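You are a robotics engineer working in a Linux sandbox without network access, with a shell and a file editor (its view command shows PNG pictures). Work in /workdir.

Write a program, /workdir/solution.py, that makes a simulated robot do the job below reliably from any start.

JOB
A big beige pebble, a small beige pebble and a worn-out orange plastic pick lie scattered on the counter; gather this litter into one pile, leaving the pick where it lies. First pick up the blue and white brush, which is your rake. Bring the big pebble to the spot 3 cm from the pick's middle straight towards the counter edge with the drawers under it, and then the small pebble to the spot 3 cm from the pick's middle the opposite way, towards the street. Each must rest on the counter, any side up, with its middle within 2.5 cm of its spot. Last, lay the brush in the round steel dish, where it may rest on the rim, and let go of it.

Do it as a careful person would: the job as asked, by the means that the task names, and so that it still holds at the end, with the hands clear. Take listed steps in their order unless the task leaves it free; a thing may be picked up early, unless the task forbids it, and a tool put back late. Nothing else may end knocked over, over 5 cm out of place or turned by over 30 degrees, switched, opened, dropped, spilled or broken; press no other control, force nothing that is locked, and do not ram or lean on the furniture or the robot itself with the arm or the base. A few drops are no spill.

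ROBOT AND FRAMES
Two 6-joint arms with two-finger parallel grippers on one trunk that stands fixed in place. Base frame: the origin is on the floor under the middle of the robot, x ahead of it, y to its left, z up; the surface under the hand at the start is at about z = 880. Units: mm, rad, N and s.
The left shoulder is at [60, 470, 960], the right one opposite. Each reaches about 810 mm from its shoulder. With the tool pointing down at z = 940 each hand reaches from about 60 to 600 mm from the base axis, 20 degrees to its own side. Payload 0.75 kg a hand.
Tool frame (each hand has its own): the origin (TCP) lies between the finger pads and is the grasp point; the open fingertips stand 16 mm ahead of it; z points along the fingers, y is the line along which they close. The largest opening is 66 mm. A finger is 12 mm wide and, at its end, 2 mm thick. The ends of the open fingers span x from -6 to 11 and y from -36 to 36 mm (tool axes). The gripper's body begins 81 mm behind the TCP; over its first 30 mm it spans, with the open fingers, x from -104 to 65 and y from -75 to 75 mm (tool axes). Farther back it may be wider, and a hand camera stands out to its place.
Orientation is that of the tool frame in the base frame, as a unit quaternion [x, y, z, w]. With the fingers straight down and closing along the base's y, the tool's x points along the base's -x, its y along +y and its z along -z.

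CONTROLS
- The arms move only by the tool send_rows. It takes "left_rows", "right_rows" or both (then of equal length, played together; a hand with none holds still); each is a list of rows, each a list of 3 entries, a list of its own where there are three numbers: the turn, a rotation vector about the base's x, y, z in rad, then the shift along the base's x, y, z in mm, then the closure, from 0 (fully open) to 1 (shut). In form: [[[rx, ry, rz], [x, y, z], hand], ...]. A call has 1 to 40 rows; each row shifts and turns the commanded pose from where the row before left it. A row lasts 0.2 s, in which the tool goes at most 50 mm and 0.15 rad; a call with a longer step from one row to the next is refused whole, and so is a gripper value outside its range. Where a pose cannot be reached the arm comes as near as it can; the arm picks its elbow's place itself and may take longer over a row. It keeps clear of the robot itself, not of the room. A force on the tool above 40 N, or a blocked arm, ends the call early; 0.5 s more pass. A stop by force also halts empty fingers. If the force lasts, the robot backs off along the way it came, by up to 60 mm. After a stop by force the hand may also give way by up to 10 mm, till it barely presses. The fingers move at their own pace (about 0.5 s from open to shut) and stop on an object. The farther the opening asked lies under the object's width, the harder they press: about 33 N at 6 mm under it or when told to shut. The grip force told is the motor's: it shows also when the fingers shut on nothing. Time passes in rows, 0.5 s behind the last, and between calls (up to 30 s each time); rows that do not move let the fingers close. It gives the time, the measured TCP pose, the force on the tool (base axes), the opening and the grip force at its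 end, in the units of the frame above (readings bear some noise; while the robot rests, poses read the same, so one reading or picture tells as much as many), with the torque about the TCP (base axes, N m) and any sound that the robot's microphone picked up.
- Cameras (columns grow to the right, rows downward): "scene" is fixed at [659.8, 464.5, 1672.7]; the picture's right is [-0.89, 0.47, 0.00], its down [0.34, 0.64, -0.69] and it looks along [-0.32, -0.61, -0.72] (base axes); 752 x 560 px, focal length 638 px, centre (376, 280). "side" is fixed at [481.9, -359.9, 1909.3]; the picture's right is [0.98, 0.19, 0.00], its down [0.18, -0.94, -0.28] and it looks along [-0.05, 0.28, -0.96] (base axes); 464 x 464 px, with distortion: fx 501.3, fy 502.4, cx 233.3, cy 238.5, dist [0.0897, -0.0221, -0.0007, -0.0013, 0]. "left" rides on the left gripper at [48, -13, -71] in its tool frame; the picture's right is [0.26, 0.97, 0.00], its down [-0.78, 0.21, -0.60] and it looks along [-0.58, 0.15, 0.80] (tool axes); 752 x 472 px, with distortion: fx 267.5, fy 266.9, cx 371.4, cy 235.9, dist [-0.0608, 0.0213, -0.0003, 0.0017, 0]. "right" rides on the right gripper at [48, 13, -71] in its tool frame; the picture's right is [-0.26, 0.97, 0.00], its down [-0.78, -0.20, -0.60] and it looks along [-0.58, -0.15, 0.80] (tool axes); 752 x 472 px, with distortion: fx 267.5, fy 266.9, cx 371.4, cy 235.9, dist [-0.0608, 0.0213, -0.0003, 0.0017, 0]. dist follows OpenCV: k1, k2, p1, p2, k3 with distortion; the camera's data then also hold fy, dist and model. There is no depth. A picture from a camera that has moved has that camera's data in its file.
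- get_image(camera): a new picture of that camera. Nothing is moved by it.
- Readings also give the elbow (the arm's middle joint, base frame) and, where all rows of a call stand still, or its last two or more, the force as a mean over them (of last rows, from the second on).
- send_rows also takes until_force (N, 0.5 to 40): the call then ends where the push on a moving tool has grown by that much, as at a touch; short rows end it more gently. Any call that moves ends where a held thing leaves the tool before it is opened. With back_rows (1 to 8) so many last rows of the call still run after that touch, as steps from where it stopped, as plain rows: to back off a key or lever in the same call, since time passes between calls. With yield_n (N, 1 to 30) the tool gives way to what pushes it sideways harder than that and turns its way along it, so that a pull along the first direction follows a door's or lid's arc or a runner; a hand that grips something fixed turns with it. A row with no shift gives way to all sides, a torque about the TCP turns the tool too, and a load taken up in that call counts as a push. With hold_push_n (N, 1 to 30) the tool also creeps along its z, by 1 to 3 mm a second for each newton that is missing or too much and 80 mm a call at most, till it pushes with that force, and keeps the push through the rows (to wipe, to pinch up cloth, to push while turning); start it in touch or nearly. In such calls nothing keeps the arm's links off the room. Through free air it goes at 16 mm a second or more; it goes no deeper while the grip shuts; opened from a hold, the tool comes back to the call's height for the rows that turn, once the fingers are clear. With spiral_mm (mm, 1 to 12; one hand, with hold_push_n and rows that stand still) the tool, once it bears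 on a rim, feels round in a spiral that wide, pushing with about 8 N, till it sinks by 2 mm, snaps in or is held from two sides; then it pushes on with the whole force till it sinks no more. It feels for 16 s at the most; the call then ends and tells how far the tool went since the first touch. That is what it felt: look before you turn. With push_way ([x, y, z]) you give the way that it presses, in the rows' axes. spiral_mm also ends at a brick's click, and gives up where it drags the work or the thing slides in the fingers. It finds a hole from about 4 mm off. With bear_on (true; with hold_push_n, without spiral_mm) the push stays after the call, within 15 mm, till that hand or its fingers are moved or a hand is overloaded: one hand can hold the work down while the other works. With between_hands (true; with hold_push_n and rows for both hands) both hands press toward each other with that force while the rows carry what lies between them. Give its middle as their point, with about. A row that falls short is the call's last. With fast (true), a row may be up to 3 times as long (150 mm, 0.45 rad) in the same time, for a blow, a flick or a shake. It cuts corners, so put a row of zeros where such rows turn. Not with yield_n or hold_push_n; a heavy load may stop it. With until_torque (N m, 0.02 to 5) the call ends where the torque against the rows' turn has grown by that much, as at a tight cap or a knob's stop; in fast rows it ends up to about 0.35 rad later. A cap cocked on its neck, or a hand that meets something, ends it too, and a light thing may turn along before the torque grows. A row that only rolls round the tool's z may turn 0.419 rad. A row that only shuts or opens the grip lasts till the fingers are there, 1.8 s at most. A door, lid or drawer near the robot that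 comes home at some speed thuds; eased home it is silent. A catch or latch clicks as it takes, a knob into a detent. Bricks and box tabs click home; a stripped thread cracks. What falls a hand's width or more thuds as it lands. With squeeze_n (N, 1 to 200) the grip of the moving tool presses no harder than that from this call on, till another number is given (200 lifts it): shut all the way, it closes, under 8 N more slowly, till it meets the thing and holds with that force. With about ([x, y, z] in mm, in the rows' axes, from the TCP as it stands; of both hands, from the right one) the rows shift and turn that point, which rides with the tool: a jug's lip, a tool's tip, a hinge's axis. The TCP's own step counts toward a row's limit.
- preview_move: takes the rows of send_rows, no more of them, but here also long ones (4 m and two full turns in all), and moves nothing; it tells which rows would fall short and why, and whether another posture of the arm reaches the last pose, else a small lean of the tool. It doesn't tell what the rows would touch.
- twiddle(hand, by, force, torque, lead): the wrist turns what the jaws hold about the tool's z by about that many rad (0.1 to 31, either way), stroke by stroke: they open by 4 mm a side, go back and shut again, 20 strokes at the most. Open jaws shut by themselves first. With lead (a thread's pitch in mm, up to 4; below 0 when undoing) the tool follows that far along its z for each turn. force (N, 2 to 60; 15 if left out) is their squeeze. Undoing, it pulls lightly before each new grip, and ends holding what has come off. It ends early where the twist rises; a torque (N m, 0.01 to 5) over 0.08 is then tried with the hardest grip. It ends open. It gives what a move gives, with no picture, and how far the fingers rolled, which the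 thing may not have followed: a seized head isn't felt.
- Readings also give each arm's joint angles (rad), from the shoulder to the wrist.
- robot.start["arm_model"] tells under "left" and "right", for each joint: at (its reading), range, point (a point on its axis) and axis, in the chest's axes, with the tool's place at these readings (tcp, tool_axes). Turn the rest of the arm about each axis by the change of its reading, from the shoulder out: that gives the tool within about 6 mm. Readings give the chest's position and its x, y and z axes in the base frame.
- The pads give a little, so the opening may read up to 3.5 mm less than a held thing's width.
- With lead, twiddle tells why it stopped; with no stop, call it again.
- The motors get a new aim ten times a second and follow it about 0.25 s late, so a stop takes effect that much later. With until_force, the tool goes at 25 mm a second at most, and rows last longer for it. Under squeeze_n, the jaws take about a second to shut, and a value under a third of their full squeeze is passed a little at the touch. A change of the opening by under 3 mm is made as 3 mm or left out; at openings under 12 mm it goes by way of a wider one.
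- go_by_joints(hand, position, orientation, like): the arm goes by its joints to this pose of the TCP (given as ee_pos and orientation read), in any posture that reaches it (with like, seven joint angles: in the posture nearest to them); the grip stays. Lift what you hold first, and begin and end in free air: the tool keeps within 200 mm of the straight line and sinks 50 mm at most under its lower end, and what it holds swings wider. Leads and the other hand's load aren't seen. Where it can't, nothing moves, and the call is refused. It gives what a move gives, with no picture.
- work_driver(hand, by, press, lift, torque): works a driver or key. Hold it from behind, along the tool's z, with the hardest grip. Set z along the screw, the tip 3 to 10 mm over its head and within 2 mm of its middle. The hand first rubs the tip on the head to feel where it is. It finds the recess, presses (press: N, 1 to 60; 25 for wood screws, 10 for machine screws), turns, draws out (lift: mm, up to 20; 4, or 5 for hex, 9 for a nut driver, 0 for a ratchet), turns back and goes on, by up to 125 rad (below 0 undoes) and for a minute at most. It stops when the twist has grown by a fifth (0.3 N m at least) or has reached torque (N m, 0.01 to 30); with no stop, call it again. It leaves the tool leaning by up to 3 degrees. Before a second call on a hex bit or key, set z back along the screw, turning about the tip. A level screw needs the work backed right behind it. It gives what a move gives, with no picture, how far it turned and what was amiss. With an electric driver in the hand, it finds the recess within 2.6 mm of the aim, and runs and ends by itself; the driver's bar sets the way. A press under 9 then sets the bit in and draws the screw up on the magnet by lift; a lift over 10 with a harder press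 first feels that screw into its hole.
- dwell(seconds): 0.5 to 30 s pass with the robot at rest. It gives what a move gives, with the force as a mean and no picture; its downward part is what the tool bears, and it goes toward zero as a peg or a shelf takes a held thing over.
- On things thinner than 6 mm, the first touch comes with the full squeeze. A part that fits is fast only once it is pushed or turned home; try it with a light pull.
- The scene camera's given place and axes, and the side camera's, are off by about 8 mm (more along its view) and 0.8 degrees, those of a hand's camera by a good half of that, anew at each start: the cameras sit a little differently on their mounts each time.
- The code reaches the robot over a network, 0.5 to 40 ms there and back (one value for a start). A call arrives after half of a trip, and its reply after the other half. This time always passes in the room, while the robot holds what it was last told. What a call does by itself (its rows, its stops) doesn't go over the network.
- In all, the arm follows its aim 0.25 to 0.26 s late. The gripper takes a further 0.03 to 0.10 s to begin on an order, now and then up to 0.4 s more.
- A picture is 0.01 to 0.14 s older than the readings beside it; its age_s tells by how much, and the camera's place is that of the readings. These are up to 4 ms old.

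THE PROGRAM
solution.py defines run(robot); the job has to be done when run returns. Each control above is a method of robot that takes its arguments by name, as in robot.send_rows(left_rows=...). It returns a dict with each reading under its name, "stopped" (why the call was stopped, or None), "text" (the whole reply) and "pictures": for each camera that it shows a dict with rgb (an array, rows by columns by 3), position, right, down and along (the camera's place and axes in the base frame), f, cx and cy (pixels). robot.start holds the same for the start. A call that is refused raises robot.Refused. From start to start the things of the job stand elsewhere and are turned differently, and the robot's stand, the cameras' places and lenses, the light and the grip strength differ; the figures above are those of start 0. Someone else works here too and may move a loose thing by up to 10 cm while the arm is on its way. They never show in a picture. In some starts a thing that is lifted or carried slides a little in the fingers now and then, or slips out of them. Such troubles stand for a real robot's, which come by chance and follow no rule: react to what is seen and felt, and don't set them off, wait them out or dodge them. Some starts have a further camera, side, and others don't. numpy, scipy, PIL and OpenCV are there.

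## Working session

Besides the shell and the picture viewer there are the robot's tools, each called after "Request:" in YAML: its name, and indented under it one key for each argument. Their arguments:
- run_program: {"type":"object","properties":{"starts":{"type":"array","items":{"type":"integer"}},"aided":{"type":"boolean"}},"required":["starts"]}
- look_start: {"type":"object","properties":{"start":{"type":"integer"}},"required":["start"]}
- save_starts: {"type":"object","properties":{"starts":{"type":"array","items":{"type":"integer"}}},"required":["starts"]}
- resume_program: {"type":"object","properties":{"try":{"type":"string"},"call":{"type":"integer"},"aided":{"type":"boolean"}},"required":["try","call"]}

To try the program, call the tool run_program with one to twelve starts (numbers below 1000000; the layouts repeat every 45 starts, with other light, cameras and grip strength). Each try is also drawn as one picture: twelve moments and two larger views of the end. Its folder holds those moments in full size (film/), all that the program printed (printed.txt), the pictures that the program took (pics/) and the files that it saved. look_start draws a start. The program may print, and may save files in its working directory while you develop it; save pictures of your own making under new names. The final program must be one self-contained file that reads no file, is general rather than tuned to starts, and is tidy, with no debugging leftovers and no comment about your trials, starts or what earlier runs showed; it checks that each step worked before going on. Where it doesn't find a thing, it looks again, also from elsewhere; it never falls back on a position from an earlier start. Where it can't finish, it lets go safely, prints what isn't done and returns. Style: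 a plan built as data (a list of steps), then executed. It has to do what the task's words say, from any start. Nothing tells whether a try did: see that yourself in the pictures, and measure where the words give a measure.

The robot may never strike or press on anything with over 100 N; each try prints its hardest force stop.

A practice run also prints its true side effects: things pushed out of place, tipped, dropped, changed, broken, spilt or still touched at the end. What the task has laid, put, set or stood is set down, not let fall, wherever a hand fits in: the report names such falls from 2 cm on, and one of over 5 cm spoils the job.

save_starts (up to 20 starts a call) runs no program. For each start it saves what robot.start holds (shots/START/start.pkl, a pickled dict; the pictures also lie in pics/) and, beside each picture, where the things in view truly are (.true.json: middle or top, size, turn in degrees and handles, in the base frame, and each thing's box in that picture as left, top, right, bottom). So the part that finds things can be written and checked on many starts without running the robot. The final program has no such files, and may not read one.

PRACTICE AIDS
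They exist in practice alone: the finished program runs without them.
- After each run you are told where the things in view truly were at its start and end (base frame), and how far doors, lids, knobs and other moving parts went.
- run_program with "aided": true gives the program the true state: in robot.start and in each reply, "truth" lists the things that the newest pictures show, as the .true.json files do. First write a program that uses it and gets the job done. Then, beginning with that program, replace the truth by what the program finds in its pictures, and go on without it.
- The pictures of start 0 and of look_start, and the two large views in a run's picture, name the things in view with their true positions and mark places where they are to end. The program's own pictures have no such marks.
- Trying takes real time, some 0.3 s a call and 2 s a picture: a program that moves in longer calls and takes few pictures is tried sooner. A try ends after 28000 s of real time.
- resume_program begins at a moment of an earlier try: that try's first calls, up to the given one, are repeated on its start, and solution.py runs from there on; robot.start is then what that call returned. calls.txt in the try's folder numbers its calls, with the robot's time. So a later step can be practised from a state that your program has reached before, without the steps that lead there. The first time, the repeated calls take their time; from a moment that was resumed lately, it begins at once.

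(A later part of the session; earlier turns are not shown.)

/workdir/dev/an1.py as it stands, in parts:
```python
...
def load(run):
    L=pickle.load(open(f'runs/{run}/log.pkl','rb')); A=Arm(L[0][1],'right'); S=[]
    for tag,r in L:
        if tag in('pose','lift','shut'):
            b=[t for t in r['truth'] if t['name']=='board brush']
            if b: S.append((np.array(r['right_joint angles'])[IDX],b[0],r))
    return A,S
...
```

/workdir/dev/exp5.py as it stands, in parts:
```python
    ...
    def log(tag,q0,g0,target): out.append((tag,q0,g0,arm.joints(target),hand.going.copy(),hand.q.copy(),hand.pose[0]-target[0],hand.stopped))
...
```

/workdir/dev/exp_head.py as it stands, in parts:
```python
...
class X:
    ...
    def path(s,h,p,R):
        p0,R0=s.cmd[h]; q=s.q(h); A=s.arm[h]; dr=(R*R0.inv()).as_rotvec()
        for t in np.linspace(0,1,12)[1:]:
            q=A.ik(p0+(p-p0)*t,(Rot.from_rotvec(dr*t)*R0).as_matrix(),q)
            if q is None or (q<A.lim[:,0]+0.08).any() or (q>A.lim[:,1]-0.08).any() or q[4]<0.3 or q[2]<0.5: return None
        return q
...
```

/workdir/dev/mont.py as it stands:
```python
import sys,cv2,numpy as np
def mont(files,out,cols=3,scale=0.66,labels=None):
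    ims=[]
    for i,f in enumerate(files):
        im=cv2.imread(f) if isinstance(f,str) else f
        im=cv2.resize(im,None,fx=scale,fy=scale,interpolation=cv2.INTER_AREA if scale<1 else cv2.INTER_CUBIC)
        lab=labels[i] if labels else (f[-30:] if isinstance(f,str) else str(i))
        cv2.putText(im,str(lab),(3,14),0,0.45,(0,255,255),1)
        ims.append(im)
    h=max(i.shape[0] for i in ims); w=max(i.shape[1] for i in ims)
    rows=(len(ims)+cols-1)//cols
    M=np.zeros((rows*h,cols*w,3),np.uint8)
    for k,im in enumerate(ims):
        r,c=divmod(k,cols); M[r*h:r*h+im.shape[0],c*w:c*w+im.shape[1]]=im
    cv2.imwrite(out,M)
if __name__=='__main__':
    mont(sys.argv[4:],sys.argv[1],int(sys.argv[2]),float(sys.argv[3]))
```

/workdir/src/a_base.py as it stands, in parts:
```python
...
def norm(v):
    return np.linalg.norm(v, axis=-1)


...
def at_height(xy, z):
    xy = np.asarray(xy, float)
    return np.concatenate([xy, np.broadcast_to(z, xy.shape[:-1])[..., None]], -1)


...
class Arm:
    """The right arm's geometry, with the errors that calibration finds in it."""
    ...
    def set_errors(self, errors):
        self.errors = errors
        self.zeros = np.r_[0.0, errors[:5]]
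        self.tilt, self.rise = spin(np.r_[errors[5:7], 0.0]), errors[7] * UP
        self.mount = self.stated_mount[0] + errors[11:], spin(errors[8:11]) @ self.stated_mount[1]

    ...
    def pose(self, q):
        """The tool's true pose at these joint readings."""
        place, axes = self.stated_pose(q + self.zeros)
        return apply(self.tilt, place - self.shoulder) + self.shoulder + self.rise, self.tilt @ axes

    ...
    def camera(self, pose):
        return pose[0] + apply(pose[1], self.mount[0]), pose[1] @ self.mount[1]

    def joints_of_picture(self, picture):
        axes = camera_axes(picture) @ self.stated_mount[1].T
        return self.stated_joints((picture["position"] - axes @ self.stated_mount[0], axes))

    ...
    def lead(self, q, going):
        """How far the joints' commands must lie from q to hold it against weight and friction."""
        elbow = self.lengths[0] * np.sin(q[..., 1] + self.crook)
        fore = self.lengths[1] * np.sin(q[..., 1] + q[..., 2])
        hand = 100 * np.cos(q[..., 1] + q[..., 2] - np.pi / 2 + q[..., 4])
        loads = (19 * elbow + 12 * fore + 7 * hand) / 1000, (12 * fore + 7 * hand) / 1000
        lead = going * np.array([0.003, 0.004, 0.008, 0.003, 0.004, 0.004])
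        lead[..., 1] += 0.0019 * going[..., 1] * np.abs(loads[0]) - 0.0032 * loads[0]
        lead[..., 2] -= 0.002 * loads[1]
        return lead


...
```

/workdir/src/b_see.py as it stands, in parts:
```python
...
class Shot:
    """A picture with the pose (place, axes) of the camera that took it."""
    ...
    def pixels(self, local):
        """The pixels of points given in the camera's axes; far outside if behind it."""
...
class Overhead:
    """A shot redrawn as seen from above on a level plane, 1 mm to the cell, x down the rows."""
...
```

Request:
run_program:
  starts: [1,2,5,9]

```text
start 1: the program ran to its end; ended at 196 s after 113 calls; force stops 0; side effects: board brush lies in screw dish, not on its rim; picture: runs/008_start1/film.png
truly, at the start (base frame, mm): board brush middle [383.0, -311.0, 888.0], turned -62.0 degrees; pebble middle [263.0, 137.0, 885.0], turned -48.0 degrees; repair counter middle [636.0, 126.0, 441.0], turned -90.0 degrees; pebble middle [419.0, 61.0, 884.0], turned -178.0 degrees; steel parts dish middle [576.0, -262.0, 901.0], turned 98.0 degrees; orange opening pick middle [314.0, -63.0, 880.0], turned -90.0 degrees; lid middle [605.0, -128.0, 1090.0], turned 180.0 degrees; cleaning alcohol bottle middle [605.0, -128.0, 986.0], turned 180.0 degrees; tool drawer middle [417.0, -63.0, 761.0], slid to 0.0 (shut 0.0, open 340.0); yellowed printed case middle [574.0, 104.0, 885.0], turned -91.0 degrees; heater temperature dial middle [546.0, -510.0, 917.0], turned to 0.0 degrees (shut -135.0, open 135.0); screen heater middle [625.0, -485.0, 926.0], turned -90.0 degrees; lid middle [700.0, -122.0, 1070.0], turned 180.0 degrees; heater switch middle [550.0, -558.0, 918.0], turned to -9.0 degrees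 (shut -9.0, open 9.0); white usb cable middle [623.0, 0.0, 885.0]; contact cleaner can middle [700.0, -122.0, 977.0], turned 180.0 degrees
truly, at the end (base frame, mm): board brush middle [383.0, -311.0, 888.0], turned -62.0 degrees; pebble middle [263.0, 137.0, 885.0], turned -48.0 degrees; repair counter middle [636.0, 126.0, 441.0], turned -90.0 degrees; pebble middle [419.0, 61.0, 884.0], turned -178.0 degrees; steel parts dish middle [576.0, -262.0, 901.0], turned 98.0 degrees; orange opening pick middle [314.0, -63.0, 880.0], turned -90.0 degrees; tool drawer middle [417.0, -63.0, 761.0], slid to 0.0 (shut 0.0, open 340.0); cleaning alcohol bottle middle [605.0, -128.0, 986.0], turned 180.0 degrees; yellowed printed case middle [574.0, 104.0, 885.0], turned -91.0 degrees; battery drawer middle [416.0, -63.0, 618.0], slid to 0.0 (shut 0.0, open 340.0); lid middle [605.0, -128.0, 1090.0], turned 180.0 degrees; white usb cable middle [623.0, 0.0, 885.0]
truly, parts that move: tool drawer slides from 0 (shut) to 340 (open) mm: 0 at the start, 0 to 0 on the way, 0 at the end; heater temperature dial turns from -135 (shut) to 135 (open) degrees: 0 at the start, 0 to 0 on the way, 0 at the end; heater switch turns from -9 (shut) to 9 (open) degrees: -9 at the start, -9 to -9 on the way, -9 at the end; screen cleaner trigger turns from 0 (shut) to 20 (open) degrees: -0 at the start, -0 to -0 on the way, -0 at the end; hutch socket switch turns from -8 (shut) to 8 (open) degrees: -8 at the start, -8 to -8 on the way, -8 at the end; battery drawer slides from 0 (shut) to 340 (open) mm: 0 at the start, 0 to 0 on the way, 0 at the end

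start 2: the program ran to its end; ended at 195 s after 113 calls; force stops 0; side effects: board brush lies in screw dish, not on its rim; picture: runs/008_start2/film.png
truly, at the start (base frame, mm): board brush middle [331.0, -377.0, 888.0], turned -20.0 degrees; pebble middle [288.0, 26.0, 885.0], turned -143.0 degrees; repair counter middle [636.0, 176.0, 441.0], turned -90.0 degrees; pebble middle [362.0, 94.0, 884.0], turned -98.0 degrees; steel parts dish middle [645.0, -222.0, 901.0], turned 104.0 degrees; orange opening pick middle [366.0, -40.0, 880.0], turned -90.0 degrees; tool drawer middle [417.0, -13.0, 761.0], slid to 0.0 (shut 0.0, open 340.0); lid middle [605.0, -78.0, 1090.0], turned 180.0 degrees; yellowed printed case middle [574.0, 154.0, 885.0], turned -91.0 degrees; cleaning alcohol bottle middle [605.0, -78.0, 986.0], turned 180.0 degrees; white usb cable middle [623.0, 50.0, 885.0]; usb cable plug middle [681.0, 64.0, 884.0], turned -128.0 degrees; lid middle [700.0, -72.0, 1070.0], turned 180.0 degrees; heater temperature dial middle [546.0, -460.0, 917.0], turned to 0.0 degrees (shut -135.0, open 135.0); silver foil battery middle [625.0, 249.0, 885.0], turned -109.0 degrees; contact cleaner can middle [700.0, -72.0, 977.0], turned 180.0 degrees
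truly, at the end (base frame, mm): board brush middle [331.0, -377.0, 888.0], turned -20.0 degrees; pebble middle [288.0, 26.0, 885.0], turned -143.0 degrees; repair counter middle [636.0, 176.0, 441.0], turned -90.0 degrees; pebble middle [362.0, 94.0, 884.0], turned -98.0 degrees; steel parts dish middle [645.0, -222.0, 901.0], turned 104.0 degrees; orange opening pick middle [366.0, -40.0, 880.0], turned -90.0 degrees; tool drawer middle [417.0, -13.0, 761.0], slid to 0.0 (shut 0.0, open 340.0); cleaning alcohol bottle middle [605.0, -78.0, 986.0], turned 180.0 degrees; battery drawer middle [416.0, -13.0, 618.0], slid to 0.0 (shut 0.0, open 340.0); lid middle [605.0, -78.0, 1090.0], turned 180.0 degrees
truly, parts that move: tool drawer slides from 0 (shut) to 340 (open) mm: 0 at the start, 0 to 0 on the way, 0 at the end; heater temperature dial turns from -135 (shut) to 135 (open) degrees: 0 at the start, 0 to 0 on the way, 0 at the end; hutch socket switch turns from -8 (shut) to 8 (open) degrees: -8 at the start, -8 to -8 on the way, -8 at the end; ticket drawer slides from 0 (shut) to 340 (open) mm: 0 at the start, 0 to 0 on the way, 0 at the end; battery drawer slides from 0 (shut) to 340 (open) mm: 0 at the start, 0 to 0 on the way, 0 at the end; screen cleaner trigger turns from 0 (shut) to 20 (open) degrees: -0 at the start, -0 to -0 on the way, -0 at the end

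start 5: the program ran to its end; ended at 195 s after 113 calls; force stops 0; side effects: board brush lies in screw dish, not on its rim; picture: runs/008_start5/film.png
truly, at the start (base frame, mm): board brush middle [340.0, -230.0, 888.0], turned 5.0 degrees; pebble middle [417.0, 0.0, 885.0], turned 80.0 degrees; repair counter middle [636.0, 126.0, 441.0], turned -90.0 degrees; pebble middle [354.0, 83.0, 884.0], turned -100.0 degrees; steel parts dish middle [668.0, -264.0, 901.0], turned -79.0 degrees; orange opening pick middle [363.0, -125.0, 880.0], turned -90.0 degrees; yellowed printed case middle [574.0, 104.0, 885.0], turned -91.0 degrees; lid middle [605.0, -128.0, 1090.0], turned 180.0 degrees; tool drawer middle [417.0, -63.0, 761.0], slid to 0.0 (shut 0.0, open 340.0); cleaning alcohol bottle middle [605.0, -128.0, 986.0], turned 180.0 degrees; white usb cable middle [623.0, 0.0, 885.0]; heater temperature dial middle [546.0, -510.0, 917.0], turned to 0.0 degrees (shut -135.0, open 135.0); silver foil battery middle [625.0, 199.0, 885.0], turned -109.0 degrees; lid middle [700.0, -122.0, 1070.0], turned 180.0 degrees; heater switch middle [550.0, -558.0, 918.0], turned to -9.0 degrees (shut -9.0, open 9.0); screen heater middle [625.0, -485.0, 926.0], turned -90.0 degrees
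truly, at the end (base frame, mm): board brush middle [340.0, -230.0, 888.0], turned 5.0 degrees; pebble middle [417.0, 0.0, 885.0], turned 80.0 degrees; repair counter middle [636.0, 126.0, 441.0], turned -90.0 degrees; pebble middle [354.0, 83.0, 884.0], turned -100.0 degrees; steel parts dish middle [668.0, -264.0, 901.0], turned -79.0 degrees; orange opening pick middle [363.0, -125.0, 880.0], turned -90.0 degrees; tool drawer middle [417.0, -63.0, 761.0], slid to 0.0 (shut 0.0, open 340.0); cleaning alcohol bottle middle [605.0, -128.0, 986.0], turned 180.0 degrees; yellowed printed case middle [574.0, 104.0, 885.0], turned -91.0 degrees; battery drawer middle [416.0, -63.0, 618.0], slid to 0.0 (shut 0.0, open 340.0); lid middle [605.0, -128.0, 1090.0], turned 180.0 degrees; white usb cable middle [623.0, 0.0, 885.0]
truly, parts that move: tool drawer slides from 0 (shut) to 340 (open) mm: 0 at the start, 0 to 0 on the way, 0 at the end; heater temperature dial turns from -135 (shut) to 135 (open) degrees: 0 at the start, 0 to 0 on the way, 0 at the end; heater switch turns from -9 (shut) to 9 (open) degrees: -9 at the start, -9 to -9 on the way, -9 at the end; screen cleaner trigger turns from 0 (shut) to 20 (open) degrees: -0 at the start, -0 to -0 on the way, -0 at the end; hutch socket switch turns from -8 (shut) to 8 (open) degrees: -8 at the start, -8 to -8 on the way, -8 at the end; battery drawer slides from 0 (shut) to 340 (open) mm: 0 at the start, 0 to 0 on the way, 0 at the end; ticket drawer slides from 0 (shut) to 340 (open) mm: 0 at the start, 0 to 0 on the way, 0 at the end

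start 9: the program ran to its end; ended at 194 s after 113 calls; force stops 0; side effects: board brush lies in screw dish, not on its rim; picture: runs/008_start9/film.png
truly, at the start (base frame, mm): board brush middle [390.0, -217.0, 888.0], turned 109.0 degrees; pebble middle [388.0, 151.0, 885.0], turned -21.0 degrees; repair counter middle [636.0, 176.0, 441.0], turned -90.0 degrees; pebble middle [485.0, -39.0, 884.0], turned -94.0 degrees; steel parts dish middle [647.0, -207.0, 901.0], turned 91.0 degrees; orange opening pick middle [419.0, 46.0, 880.0], turned -90.0 degrees; yellowed printed case middle [574.0, 154.0, 885.0], turned -91.0 degrees; tool drawer middle [417.0, -13.0, 761.0], slid to 0.0 (shut 0.0, open 340.0); lid middle [605.0, -78.0, 1090.0], turned 180.0 degrees; white usb cable middle [623.0, 50.0, 885.0]; cleaning alcohol bottle middle [605.0, -78.0, 986.0], turned -180.0 degrees; silver foil battery middle [625.0, 249.0, 885.0], turned -109.0 degrees; usb cable plug middle [681.0, 64.0, 884.0], turned -128.0 degrees; lid middle [700.0, -72.0, 1070.0], turned 180.0 degrees; gold precision screwdriver middle [610.0, 366.0, 885.0], turned 96.0 degrees; contact cleaner can middle [700.0, -72.0, 977.0], turned 180.0 degrees
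truly, at the end (base frame, mm): board brush middle [390.0, -217.0, 888.0], turned 109.0 degrees; pebble middle [388.0, 151.0, 885.0], turned -21.0 degrees; repair counter middle [636.0, 176.0, 441.0], turned -90.0 degrees; pebble middle [485.0, -39.0, 884.0], turned -94.0 degrees; steel parts dish middle [647.0, -207.0, 901.0], turned 91.0 degrees; orange opening pick middle [419.0, 46.0, 880.0], turned -90.0 degrees; tool drawer middle [417.0, -13.0, 761.0], slid to 0.0 (shut 0.0, open 340.0); cleaning alcohol bottle middle [605.0, -78.0, 986.0], turned -180.0 degrees; battery drawer middle [416.0, -13.0, 618.0], slid to 0.0 (shut 0.0, open 340.0); lid middle [605.0, -78.0, 1090.0], turned 180.0 degrees
truly, parts that move: tool drawer slides from 0 (shut) to 340 (open) mm: 0 at the start, 0 to 0 on the way, 0 at the end; heater temperature dial turns from -135 (shut) to 135 (open) degrees: 0 at the start, 0 to 0 on the way, 0 at the end; hutch socket switch turns from -8 (shut) to 8 (open) degrees: -8 at the start, -8 to -8 on the way, -8 at the end; ticket drawer slides from 0 (shut) to 340 (open) mm: 0 at the start, 0 to 0 on the way, 0 at the end; heater switch turns from -9 (shut) to 9 (open) degrees: -9 at the start, -9 to -9 on the way, -9 at the end; battery drawer slides from 0 (shut) to 340 (open) mm: 0 at the start, 0 to 0 on the way, 0 at the end; screen cleaner trigger turns from 0 (shut) to 20 (open) degrees: -0 at the start, -0 to -0 on the way, -0 at the end
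```

```bash
cd /workdir && cat > dev/t9.py <<'E'
import sys,pickle,glob
exec(open('src/a_base.py').read())
np.set_printoptions(suppress=True,precision=2,linewidth=200)
for f in sorted(glob.glob('runs/%s_*/moves.pkl'%sys.argv[1])):
    M=pickle.load(open(f,'rb')); print(f)
    for tag in ['hover','down','s8','s18','s45','s72','s100','off']:
        E=np.array([m[6] for m in M if m[0]==tag]); print('  %-6s'%tag,E.mean(0),E.std(0),np.abs(E).max(0))
    for j in range(6):
        s=''
        for g0,g1 in((1,1),(-1,-1),(-1,1),(1,-1)):
            e=np.degrees([m[5][j]-m[3][j] for m in M if m[0]!='hover' and m[2][j]==g0 and m[4][j]==g1])
            s+=' | %+d%+d n%2d %+.2f sd%.2f'%(g0,g1,len(e),e.mean(),e.std())
        print('   j',j,s)
E
python3 dev/t9.py 008
```

```text
runs/008_start1/moves.pkl
  hover  [ 0.2  -0.5   4.14] [1.01 1.23 1.55] [2.17 2.12 6.  ]
  down   [-0.01  0.63  0.37] [0.63 0.99 1.72] [1.41 2.27 4.1 ]
  s8     [-0.02 -0.27 -1.23] [0.56 0.66 1.76] [1.22 1.37 5.1 ]
  s18    [-0.05 -0.3  -0.12] [0.66 0.67 0.66] [1.05 2.05 1.3 ]
  s45    [ 0.03 -0.16 -0.08] [0.53 0.3  0.5 ] [1.36 0.73 1.  ]
  s72    [-0.16 -0.05 -0.04] [0.66 0.41 0.44] [1.42 0.73 1.3 ]
  s100   [0.08 0.01 0.09] [0.76 0.4  0.56] [1.57 0.95 1.  ]
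  off    [-0.04  0.39 -2.87] [1.14 0.99 2.58] [2.46 2.99 5.9 ]
   j 0  | +1+1 n42 +0.01 sd0.12 | -1-1 n26 -0.02 sd0.07 | -1+1 n14 +0.10 sd0.08 | +1-1 n16 -0.08 sd0.08
   j 1  | +1+1 n60 +0.01 sd0.19 | -1-1 n19 +0.03 sd0.15 | -1+1 n 5 -0.46 sd0.21 | +1-1 n14 +0.55 sd0.20
   j 2  | +1+1 n28 -0.02 sd0.26 | -1-1 n48 -0.00 sd0.38 | -1+1 n 8 -0.18 sd0.30 | +1-1 n14 +0.09 sd0.18
   j 3  | +1+1 n12 +0.08 sd0.21 | -1-1 n38 -0.07 sd0.20 | -1+1 n26 +0.12 sd0.14 | +1-1 n22 -0.07 sd0.21
   j 4  | +1+1 n41 -0.02 sd0.37 | -1-1 n40 -0.05 sd0.29 | -1+1 n15 +0.17 sd0.19 | +1-1 n 2 -0.00 sd0.31
   j 5  | +1+1 n41 +0.07 sd0.31 | -1-1 n34 -0.02 sd0.18 | -1+1 n 9 +0.19 sd0.27 | +1-1 n14 -0.13 sd0.17
runs/008_start2/moves.pkl
  hover  [-0.25 -0.64  2.86] [0.96 1.43 2.31] [1.82 3.1  8.8 ]
  down   [0.46 0.06 0.71] [1.16 0.8  0.95] [1.83 1.88 2.1 ]
  s8     [-0.12 -0.34 -1.35] [0.92 0.97 1.26] [2.66 1.85 3.7 ]
  s18    [-0.14  0.37  0.02] [0.55 0.54 0.59] [1.   1.11 1.1 ]
  s45    [ 0.04 -0.07  0.03] [0.84 0.66 0.59] [1.46 1.27 1.  ]
  s72    [0.04 0.16 0.24] [0.7  0.53 0.52] [1.46 0.97 1.1 ]
  s100   [-0.01  0.23 -0.09] [0.62 0.65 0.62] [1.29 1.12 1.  ]
  off    [-0.12  0.16 -2.  ] [1.14 0.89 2.33] [2.33 1.84 8.9 ]
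   j 0  | +1+1 n34 +0.00 sd0.10 | -1-1 n33 -0.02 sd0.13 | -1+1 n15 +0.10 sd0.13 | +1-1 n16 -0.04 sd0.12
   j 1  | +1+1 n61 +0.01 sd0.25 | -1-1 n19 -0.00 sd0.17 | -1+1 n 5 -0.29 sd0.13 | +1-1 n13 +0.34 sd0.40
   j 2  | +1+1 n29 -0.01 sd0.26 | -1-1 n46 -0.03 sd0.52 | -1+1 n 9 -0.24 sd0.12 | +1-1 n14 +0.24 sd0.28
   j 3  | +1+1 n24 +0.08 sd0.14 | -1-1 n38 -0.05 sd0.20 | -1+1 n19 -0.01 sd0.13 | +1-1 n17 +0.02 sd0.16
   j 4  | +1+1 n42 -0.00 sd0.42 | -1-1 n41 -0.04 sd0.24 | -1+1 n14 -0.04 sd0.23 | +1-1 n 1 +0.13 sd0.00
   j 5  | +1+1 n41 +0.05 sd0.24 | -1-1 n32 -0.06 sd0.29 | -1+1 n10 +0.05 sd0.22 | +1-1 n15 -0.18 sd0.32
runs/008_start5/moves.pkl
  hover  [-0.55 -0.49  1.84] [1.32 1.55 1.93] [3.9  2.69 5.8 ]
  down   [0.71 0.12 0.66] [1.17 1.33 1.25] [2.6 2.5 2.7]
  s8     [-0.16  0.09 -1.11] [0.99 0.49 1.55] [1.95 1.16 4.4 ]
  s18    [-0.33 -0.31  0.44] [0.77 0.55 0.89] [1.44 1.08 2.8 ]
  s45    [ 0.23 -0.21 -0.09] [1.11 0.63 0.79] [1.97 1.53 1.9 ]
  s72    [-0.18 -0.27 -0.16] [1.09 0.67 1.06] [2.48 1.21 2.6 ]
  s100   [0.17 0.15 0.03] [0.94 0.9  1.01] [2.58 2.05 2.1 ]
  off    [ 0.18  0.85 -1.44] [1.18 0.72 1.67] [1.96 1.95 4.4 ]
   j 0  | +1+1 n38 -0.01 sd0.15 | -1-1 n28 -0.02 sd0.12 | -1+1 n16 +0.11 sd0.17 | +1-1 n16 -0.10 sd0.19
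   j 1  | +1+1 n59 -0.02 sd0.22 | -1-1 n20 +0.05 sd0.20 | -1+1 n 5 -0.43 sd0.10 | +1-1 n14 +0.42 sd0.33
   j 2  | +1+1 n29 -0.02 sd0.30 | -1-1 n45 +0.00 sd0.45 | -1+1 n10 -0.27 sd0.38 | +1-1 n14 +0.02 sd0.26
   j 3  | +1+1 n20 +0.04 sd0.20 | -1-1 n41 -0.02 sd0.16 | -1+1 n20 +0.05 sd0.17 | +1-1 n17 -0.00 sd0.11
   j 4  | +1+1 n44 -0.03 sd0.34 | -1-1 n39 +0.01 sd0.31 | -1+1 n14 +0.08 sd0.31 | +1-1 n 1 +0.08 sd0.00
   j 5  | +1+1 n42 +0.04 sd0.30 | -1-1 n33 -0.06 sd0.25 | -1+1 n 9 +0.06 sd0.34 | +1-1 n14 -0.11 sd0.22
runs/008_start9/moves.pkl
  hover  [ 0.09 -0.33  2.87] [1.15 1.68 1.78] [2.77 3.14 6.6 ]
  down   [0.2  0.18 0.1 ] [0.67 0.76 1.46] [1.78 1.41 3.5 ]
  s8     [-0.08 -0.19 -1.46] [1.06 0.82 1.31] [1.92 1.57 5.  ]
  s18    [0.16 0.03 0.29] [0.62 0.93 0.98] [1.27 2.06 3.3 ]
  s45    [-0.09 -0.27 -0.54] [0.44 0.89 0.64] [0.79 1.93 1.5 ]
  s72    [ 0.32 -0.02  0.44] [0.87 0.87 0.79] [2.22 1.59 1.9 ]
  s100   [-0.45  0.11  0.07] [0.79 0.6  0.66] [1.71 1.33 1.1 ]
  off    [-0.08  0.39 -1.41] [0.93 1.07 1.08] [1.86 2.19 2.8 ]
   j 0  | +1+1 n37 +0.00 sd0.11 | -1-1 n28 -0.03 sd0.14 | -1+1 n16 +0.10 sd0.09 | +1-1 n17 -0.09 sd0.11
   j 1  | +1+1 n58 +0.02 sd0.26 | -1-1 n19 -0.01 sd0.18 | -1+1 n 6 -0.14 sd0.18 | +1-1 n15 +0.25 sd0.23
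   j 2  | +1+1 n27 -0.04 sd0.32 | -1-1 n48 -0.02 sd0.47 | -1+1 n 9 -0.07 sd0.20 | +1-1 n14 +0.18 sd0.37
   j 3  | +1+1 n14 +0.04 sd0.17 | -1-1 n36 -0.05 sd0.15 | -1+1 n26 +0.16 sd0.16 | +1-1 n22 -0.08 sd0.16
   j 4  | +1+1 n40 +0.05 sd0.40 | -1-1 n43 -0.04 sd0.35 | -1+1 n14 -0.19 sd0.19 | +1-1 n 1 +0.44 sd0.00
   j 5  | +1+1 n42 +0.06 sd0.22 | -1-1 n33 -0.03 sd0.30 | -1+1 n 9 +0.07 sd0.24 | +1-1 n14 -0.21 sd0.21
```

```bash
cd /workdir && python3 - <<'E'
import pickle,glob,numpy as np
np.set_printoptions(suppress=True,precision=2,linewidth=200)
A=[];B=[];D=[];Z=[]
for f in sorted(glob.glob('runs/008_*/moves.pkl')):
    M=pickle.load(open(f,'rb'))
    for a,b in zip(M,M[1:]):
        if b[0] in('s72','s100'):
            A.append(np.degrees(np.r_[a[5]-a[3]])*a[4]); B.append(np.degrees(b[5]-b[3])*b[4]); D.append(np.degrees(np.abs(b[3]-b[1]))); Z.append((a[6],b[6]))
A,B,D,Z=map(np.array,(A,B,D,Z))
print('autocorr',[np.corrcoef(A[:,j],B[:,j])[0,1].round(2) for j in range(6)])
print('xyz autocorr',[np.corrcoef(Z[:,0,j],Z[:,1,j])[0,1].round(2) for j in range(3)],Z[:,1].std(0))
print('vs step',[np.corrcoef(D[:,j],B[:,j])[0,1].round(2) for j in range(6)],B.mean(0),B.std(0))
M=pickle.load(open('runs/008_start2/moves.pkl','rb'))
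for m in M[8:32]: print('%-6s'%m[0],np.degrees(m[3]-m[1]),np.degrees(m[5]-m[3]),m[6])
E
```

```text
autocorr [np.float64(-0.46), np.float64(-0.29), np.float64(-0.21), np.float64(-0.03), np.float64(-0.17), np.float64(-0.27)]
xyz autocorr [np.float64(-0.5), np.float64(-0.4), np.float64(-0.46)] [0.85 0.67 0.76]
vs step [np.float64(-0.01), np.float64(-0.04), np.float64(-0.03), np.float64(-0.19), np.float64(0.03), np.float64(-0.01)] [0.01 0.01 0.03 0.03 0.03 0.02] [0.13 0.23 0.42 0.18 0.37 0.25]
hover  [ 51.93 -14.77  19.6  -46.1  -13.18 201.58] [ 0.11 -0.02 -0.13  0.1   0.05 -0.19] [-0.86  0.65  0.7 ]
down   [-0.11  1.3   2.65 -0.69 -3.51  1.87] [ 0.03 -0.37  0.1  -0.12  0.23  0.23] [ 0.14 -1.25  1.9 ]
s8     [ 0.12  1.98 -1.47  0.08 -0.38  0.02] [ 0.04  0.05  0.26 -0.09 -0.17  0.53] [-0.14 -0.65 -1.5 ]
s18    [ 0.14  1.83 -2.23  0.11  0.32 -0.41] [-0.04  0.17 -0.27  0.22  0.11 -0.62] [-0.22  0.85  0.  ]
s45    [ 0.49  4.54 -5.97  0.04  1.45  0.35] [-0.04  0.02 -0.19  0.12  0.35  0.18] [ 0.04 -0.35  0.7 ]
s72    [ 0.42  4.74 -6.5   0.18  1.57 -0.68] [ 0.06 -0.12  0.15  0.06 -0.36 -0.1 ] [-0.7   0.65 -0.  ]
s100   [ 0.3   5.19 -7.67  0.27  2.74 -0.62] [ 0.   -0.18  0.11  0.08 -0.14  0.01] [-0.33 -0.05  0.7 ]
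off    [-0.12 -2.87 -0.49  0.29  3.22 -1.54] [ 0.05  0.36  0.16 -0.32 -0.14  0.05] [ 0.55  0.05 -3.2 ]
hover  [-14.93   4.91  -8.11   2.69  -6.63 -24.26] [ 0.12 -0.4   0.04  0.01  0.41  0.29] [-1.38 -1.23  3.  ]
down   [-0.12  1.2   2.61 -0.52 -3.63  1.06] [-0.09  0.25 -0.42 -0.08  0.1   0.09] [1.52 0.97 0.3 ]
s8     [-0.41 -1.43  2.85 -0.04 -1.44 -0.08] [-0.2   0.29  0.05  0.19 -0.2  -0.55] [ 1.08 -0.24 -2.9 ]
s18    [-0.45 -1.81  2.68 -0.29 -1.16  0.4 ] [ 0.19 -0.05  0.26 -0.29 -0.33  0.47] [-0.8   0.52 -0.6 ]
s45    [-2.09 -4.14  6.01  0.22 -2.28 -1.5 ] [-0.15 -0.04  0.03  0.01  0.03 -0.19] [ 0.96 -0.87  0.1 ]
s72    [-1.97 -3.96  5.69  0.02 -2.38 -1.21] [ 0.03  0.11 -0.27  0.16  0.19 -0.02] [-0.18  0.85  0.4 ]
s100   [-2.49 -4.09  5.71  0.   -2.4  -1.88] [-0.    0.21 -0.4   0.14  0.29 -0.18] [0.31 0.95 0.4 ]
off    [ 0.91 -0.27 -4.55  0.76  4.69 -1.  ] [ 0.17 -0.33  0.49  0.   -0.23  0.2 ] [-1.91 -0.71 -0.3 ]
hover  [19.32  1.58 -2.16  1.95 -1.93 -8.46] [ 0.18 -0.04 -0.12 -0.18  0.33  0.47] [-0.72 -0.26  0.9 ]
down   [-0.18  1.16  2.6  -0.58 -3.73  0.94] [-0.18 -0.1  -0.16 -0.07  0.03 -0.15] [1.68 0.34 1.8 ]
s8     [ 0.99  1.31 -0.9  -0.18  0.09  1.08] [-0.02 -0.3   0.58 -0.13 -0.31  0.06] [ 0.09 -1.85 -0.7 ]
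s18    [ 1.    1.72 -2.17 -0.09  0.78  0.91] [ 0.13 -0.14  0.26 -0.08 -0.23  0.04] [-1.   -0.24 -0.2 ]
s45    [ 2.35  3.77 -5.51 -0.18  2.56  1.9 ] [ 0.21  0.12 -0.09 -0.11 -0.    0.07] [-1.37  0.78 -0.3 ]
s72    [ 2.04  3.74 -5.7  -0.02  2.57  1.47] [-0.17 -0.09  0.05 -0.01 -0.08 -0.34] [ 1.46 -0.2   0.5 ]
s100   [ 2.28  4.37 -6.75 -0.02  3.05  1.55] [-0.2   0.32 -0.66  0.23  0.45 -0.07] [1.29 1.12 0.5 ]
off    [-0.53 -2.92 -0.14  0.45  2.49 -1.95] [ 0.04  0.16 -0.01  0.23 -0.36 -0.23] [-1.22  1.32 -1.3 ]
```

```bash
cd /workdir && sed -i 's/np.array(\[0.003, 0.004, 0.008, 0.003, 0.004, 0.004\])/np.array([0.0022, 0.0066, 0.009, 0.0023, 0.004, 0.003])/' src/a_base.py && cat > dev/t10.py <<'E'
import sys,pickle,time; sys.path.insert(0,'dev')
exec(open('src/a_base.py').read()+open('src/b_see.py').read())
from mont import mont
np.set_printoptions(suppress=True,precision=2,linewidth=200)
ims=[];labs=[]
for run in ['007_start2','007_start17','007_start20','007_start26']:
    L=pickle.load(open(f'runs/{run}/log.pkl','rb')); arm=Arm(L[0][1]); arm.set_errors(pickle.load(open(f'dev/cal_{run}.pkl','rb'))[0])
    D=np.array([t['centre'] for t in L[0][1]['truth'] if t['name']=='steel parts dish'][0])
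    sc=[]
    for tag,r in L:
        if tag=='pic' and 'right' in r['pictures']:
            p=r['pictures']['right']; s=Shot(p,arm.camera(arm.pose(arm.joints_of_picture(p))))
            px=s.pixels(s.local(D))
            if 60<px[0]<690 and 40<px[1]<330: sc.append((norm(s.pose[0]-D),s))
    sc.sort(key=lambda t:t[0])
    for d,s in sc[:4]:
        v=Overhead(s,922); c=(D[:2]-v.CORNER).astype(int)
        local=s.local(at_height(np.stack(np.meshgrid(D[0]+np.arange(-130,130,.7),D[1]+np.arange(-130,130,.7),indexing='ij'),-1),922)); px=s.pixels(local).astype(np.float32)
        ims.append(cv2.remap(s.rgb,px[...,0],px[...,1],cv2.INTER_LINEAR)[...,::-1].copy()); labs.append('%s d%.0f h%.0f'%(run[4:],d,s.pose[0][2]-922))
mont(ims,'view/dish.png',4,0.8,labs)
E
python3 dev/t10.py
```

```text
(no output)
```

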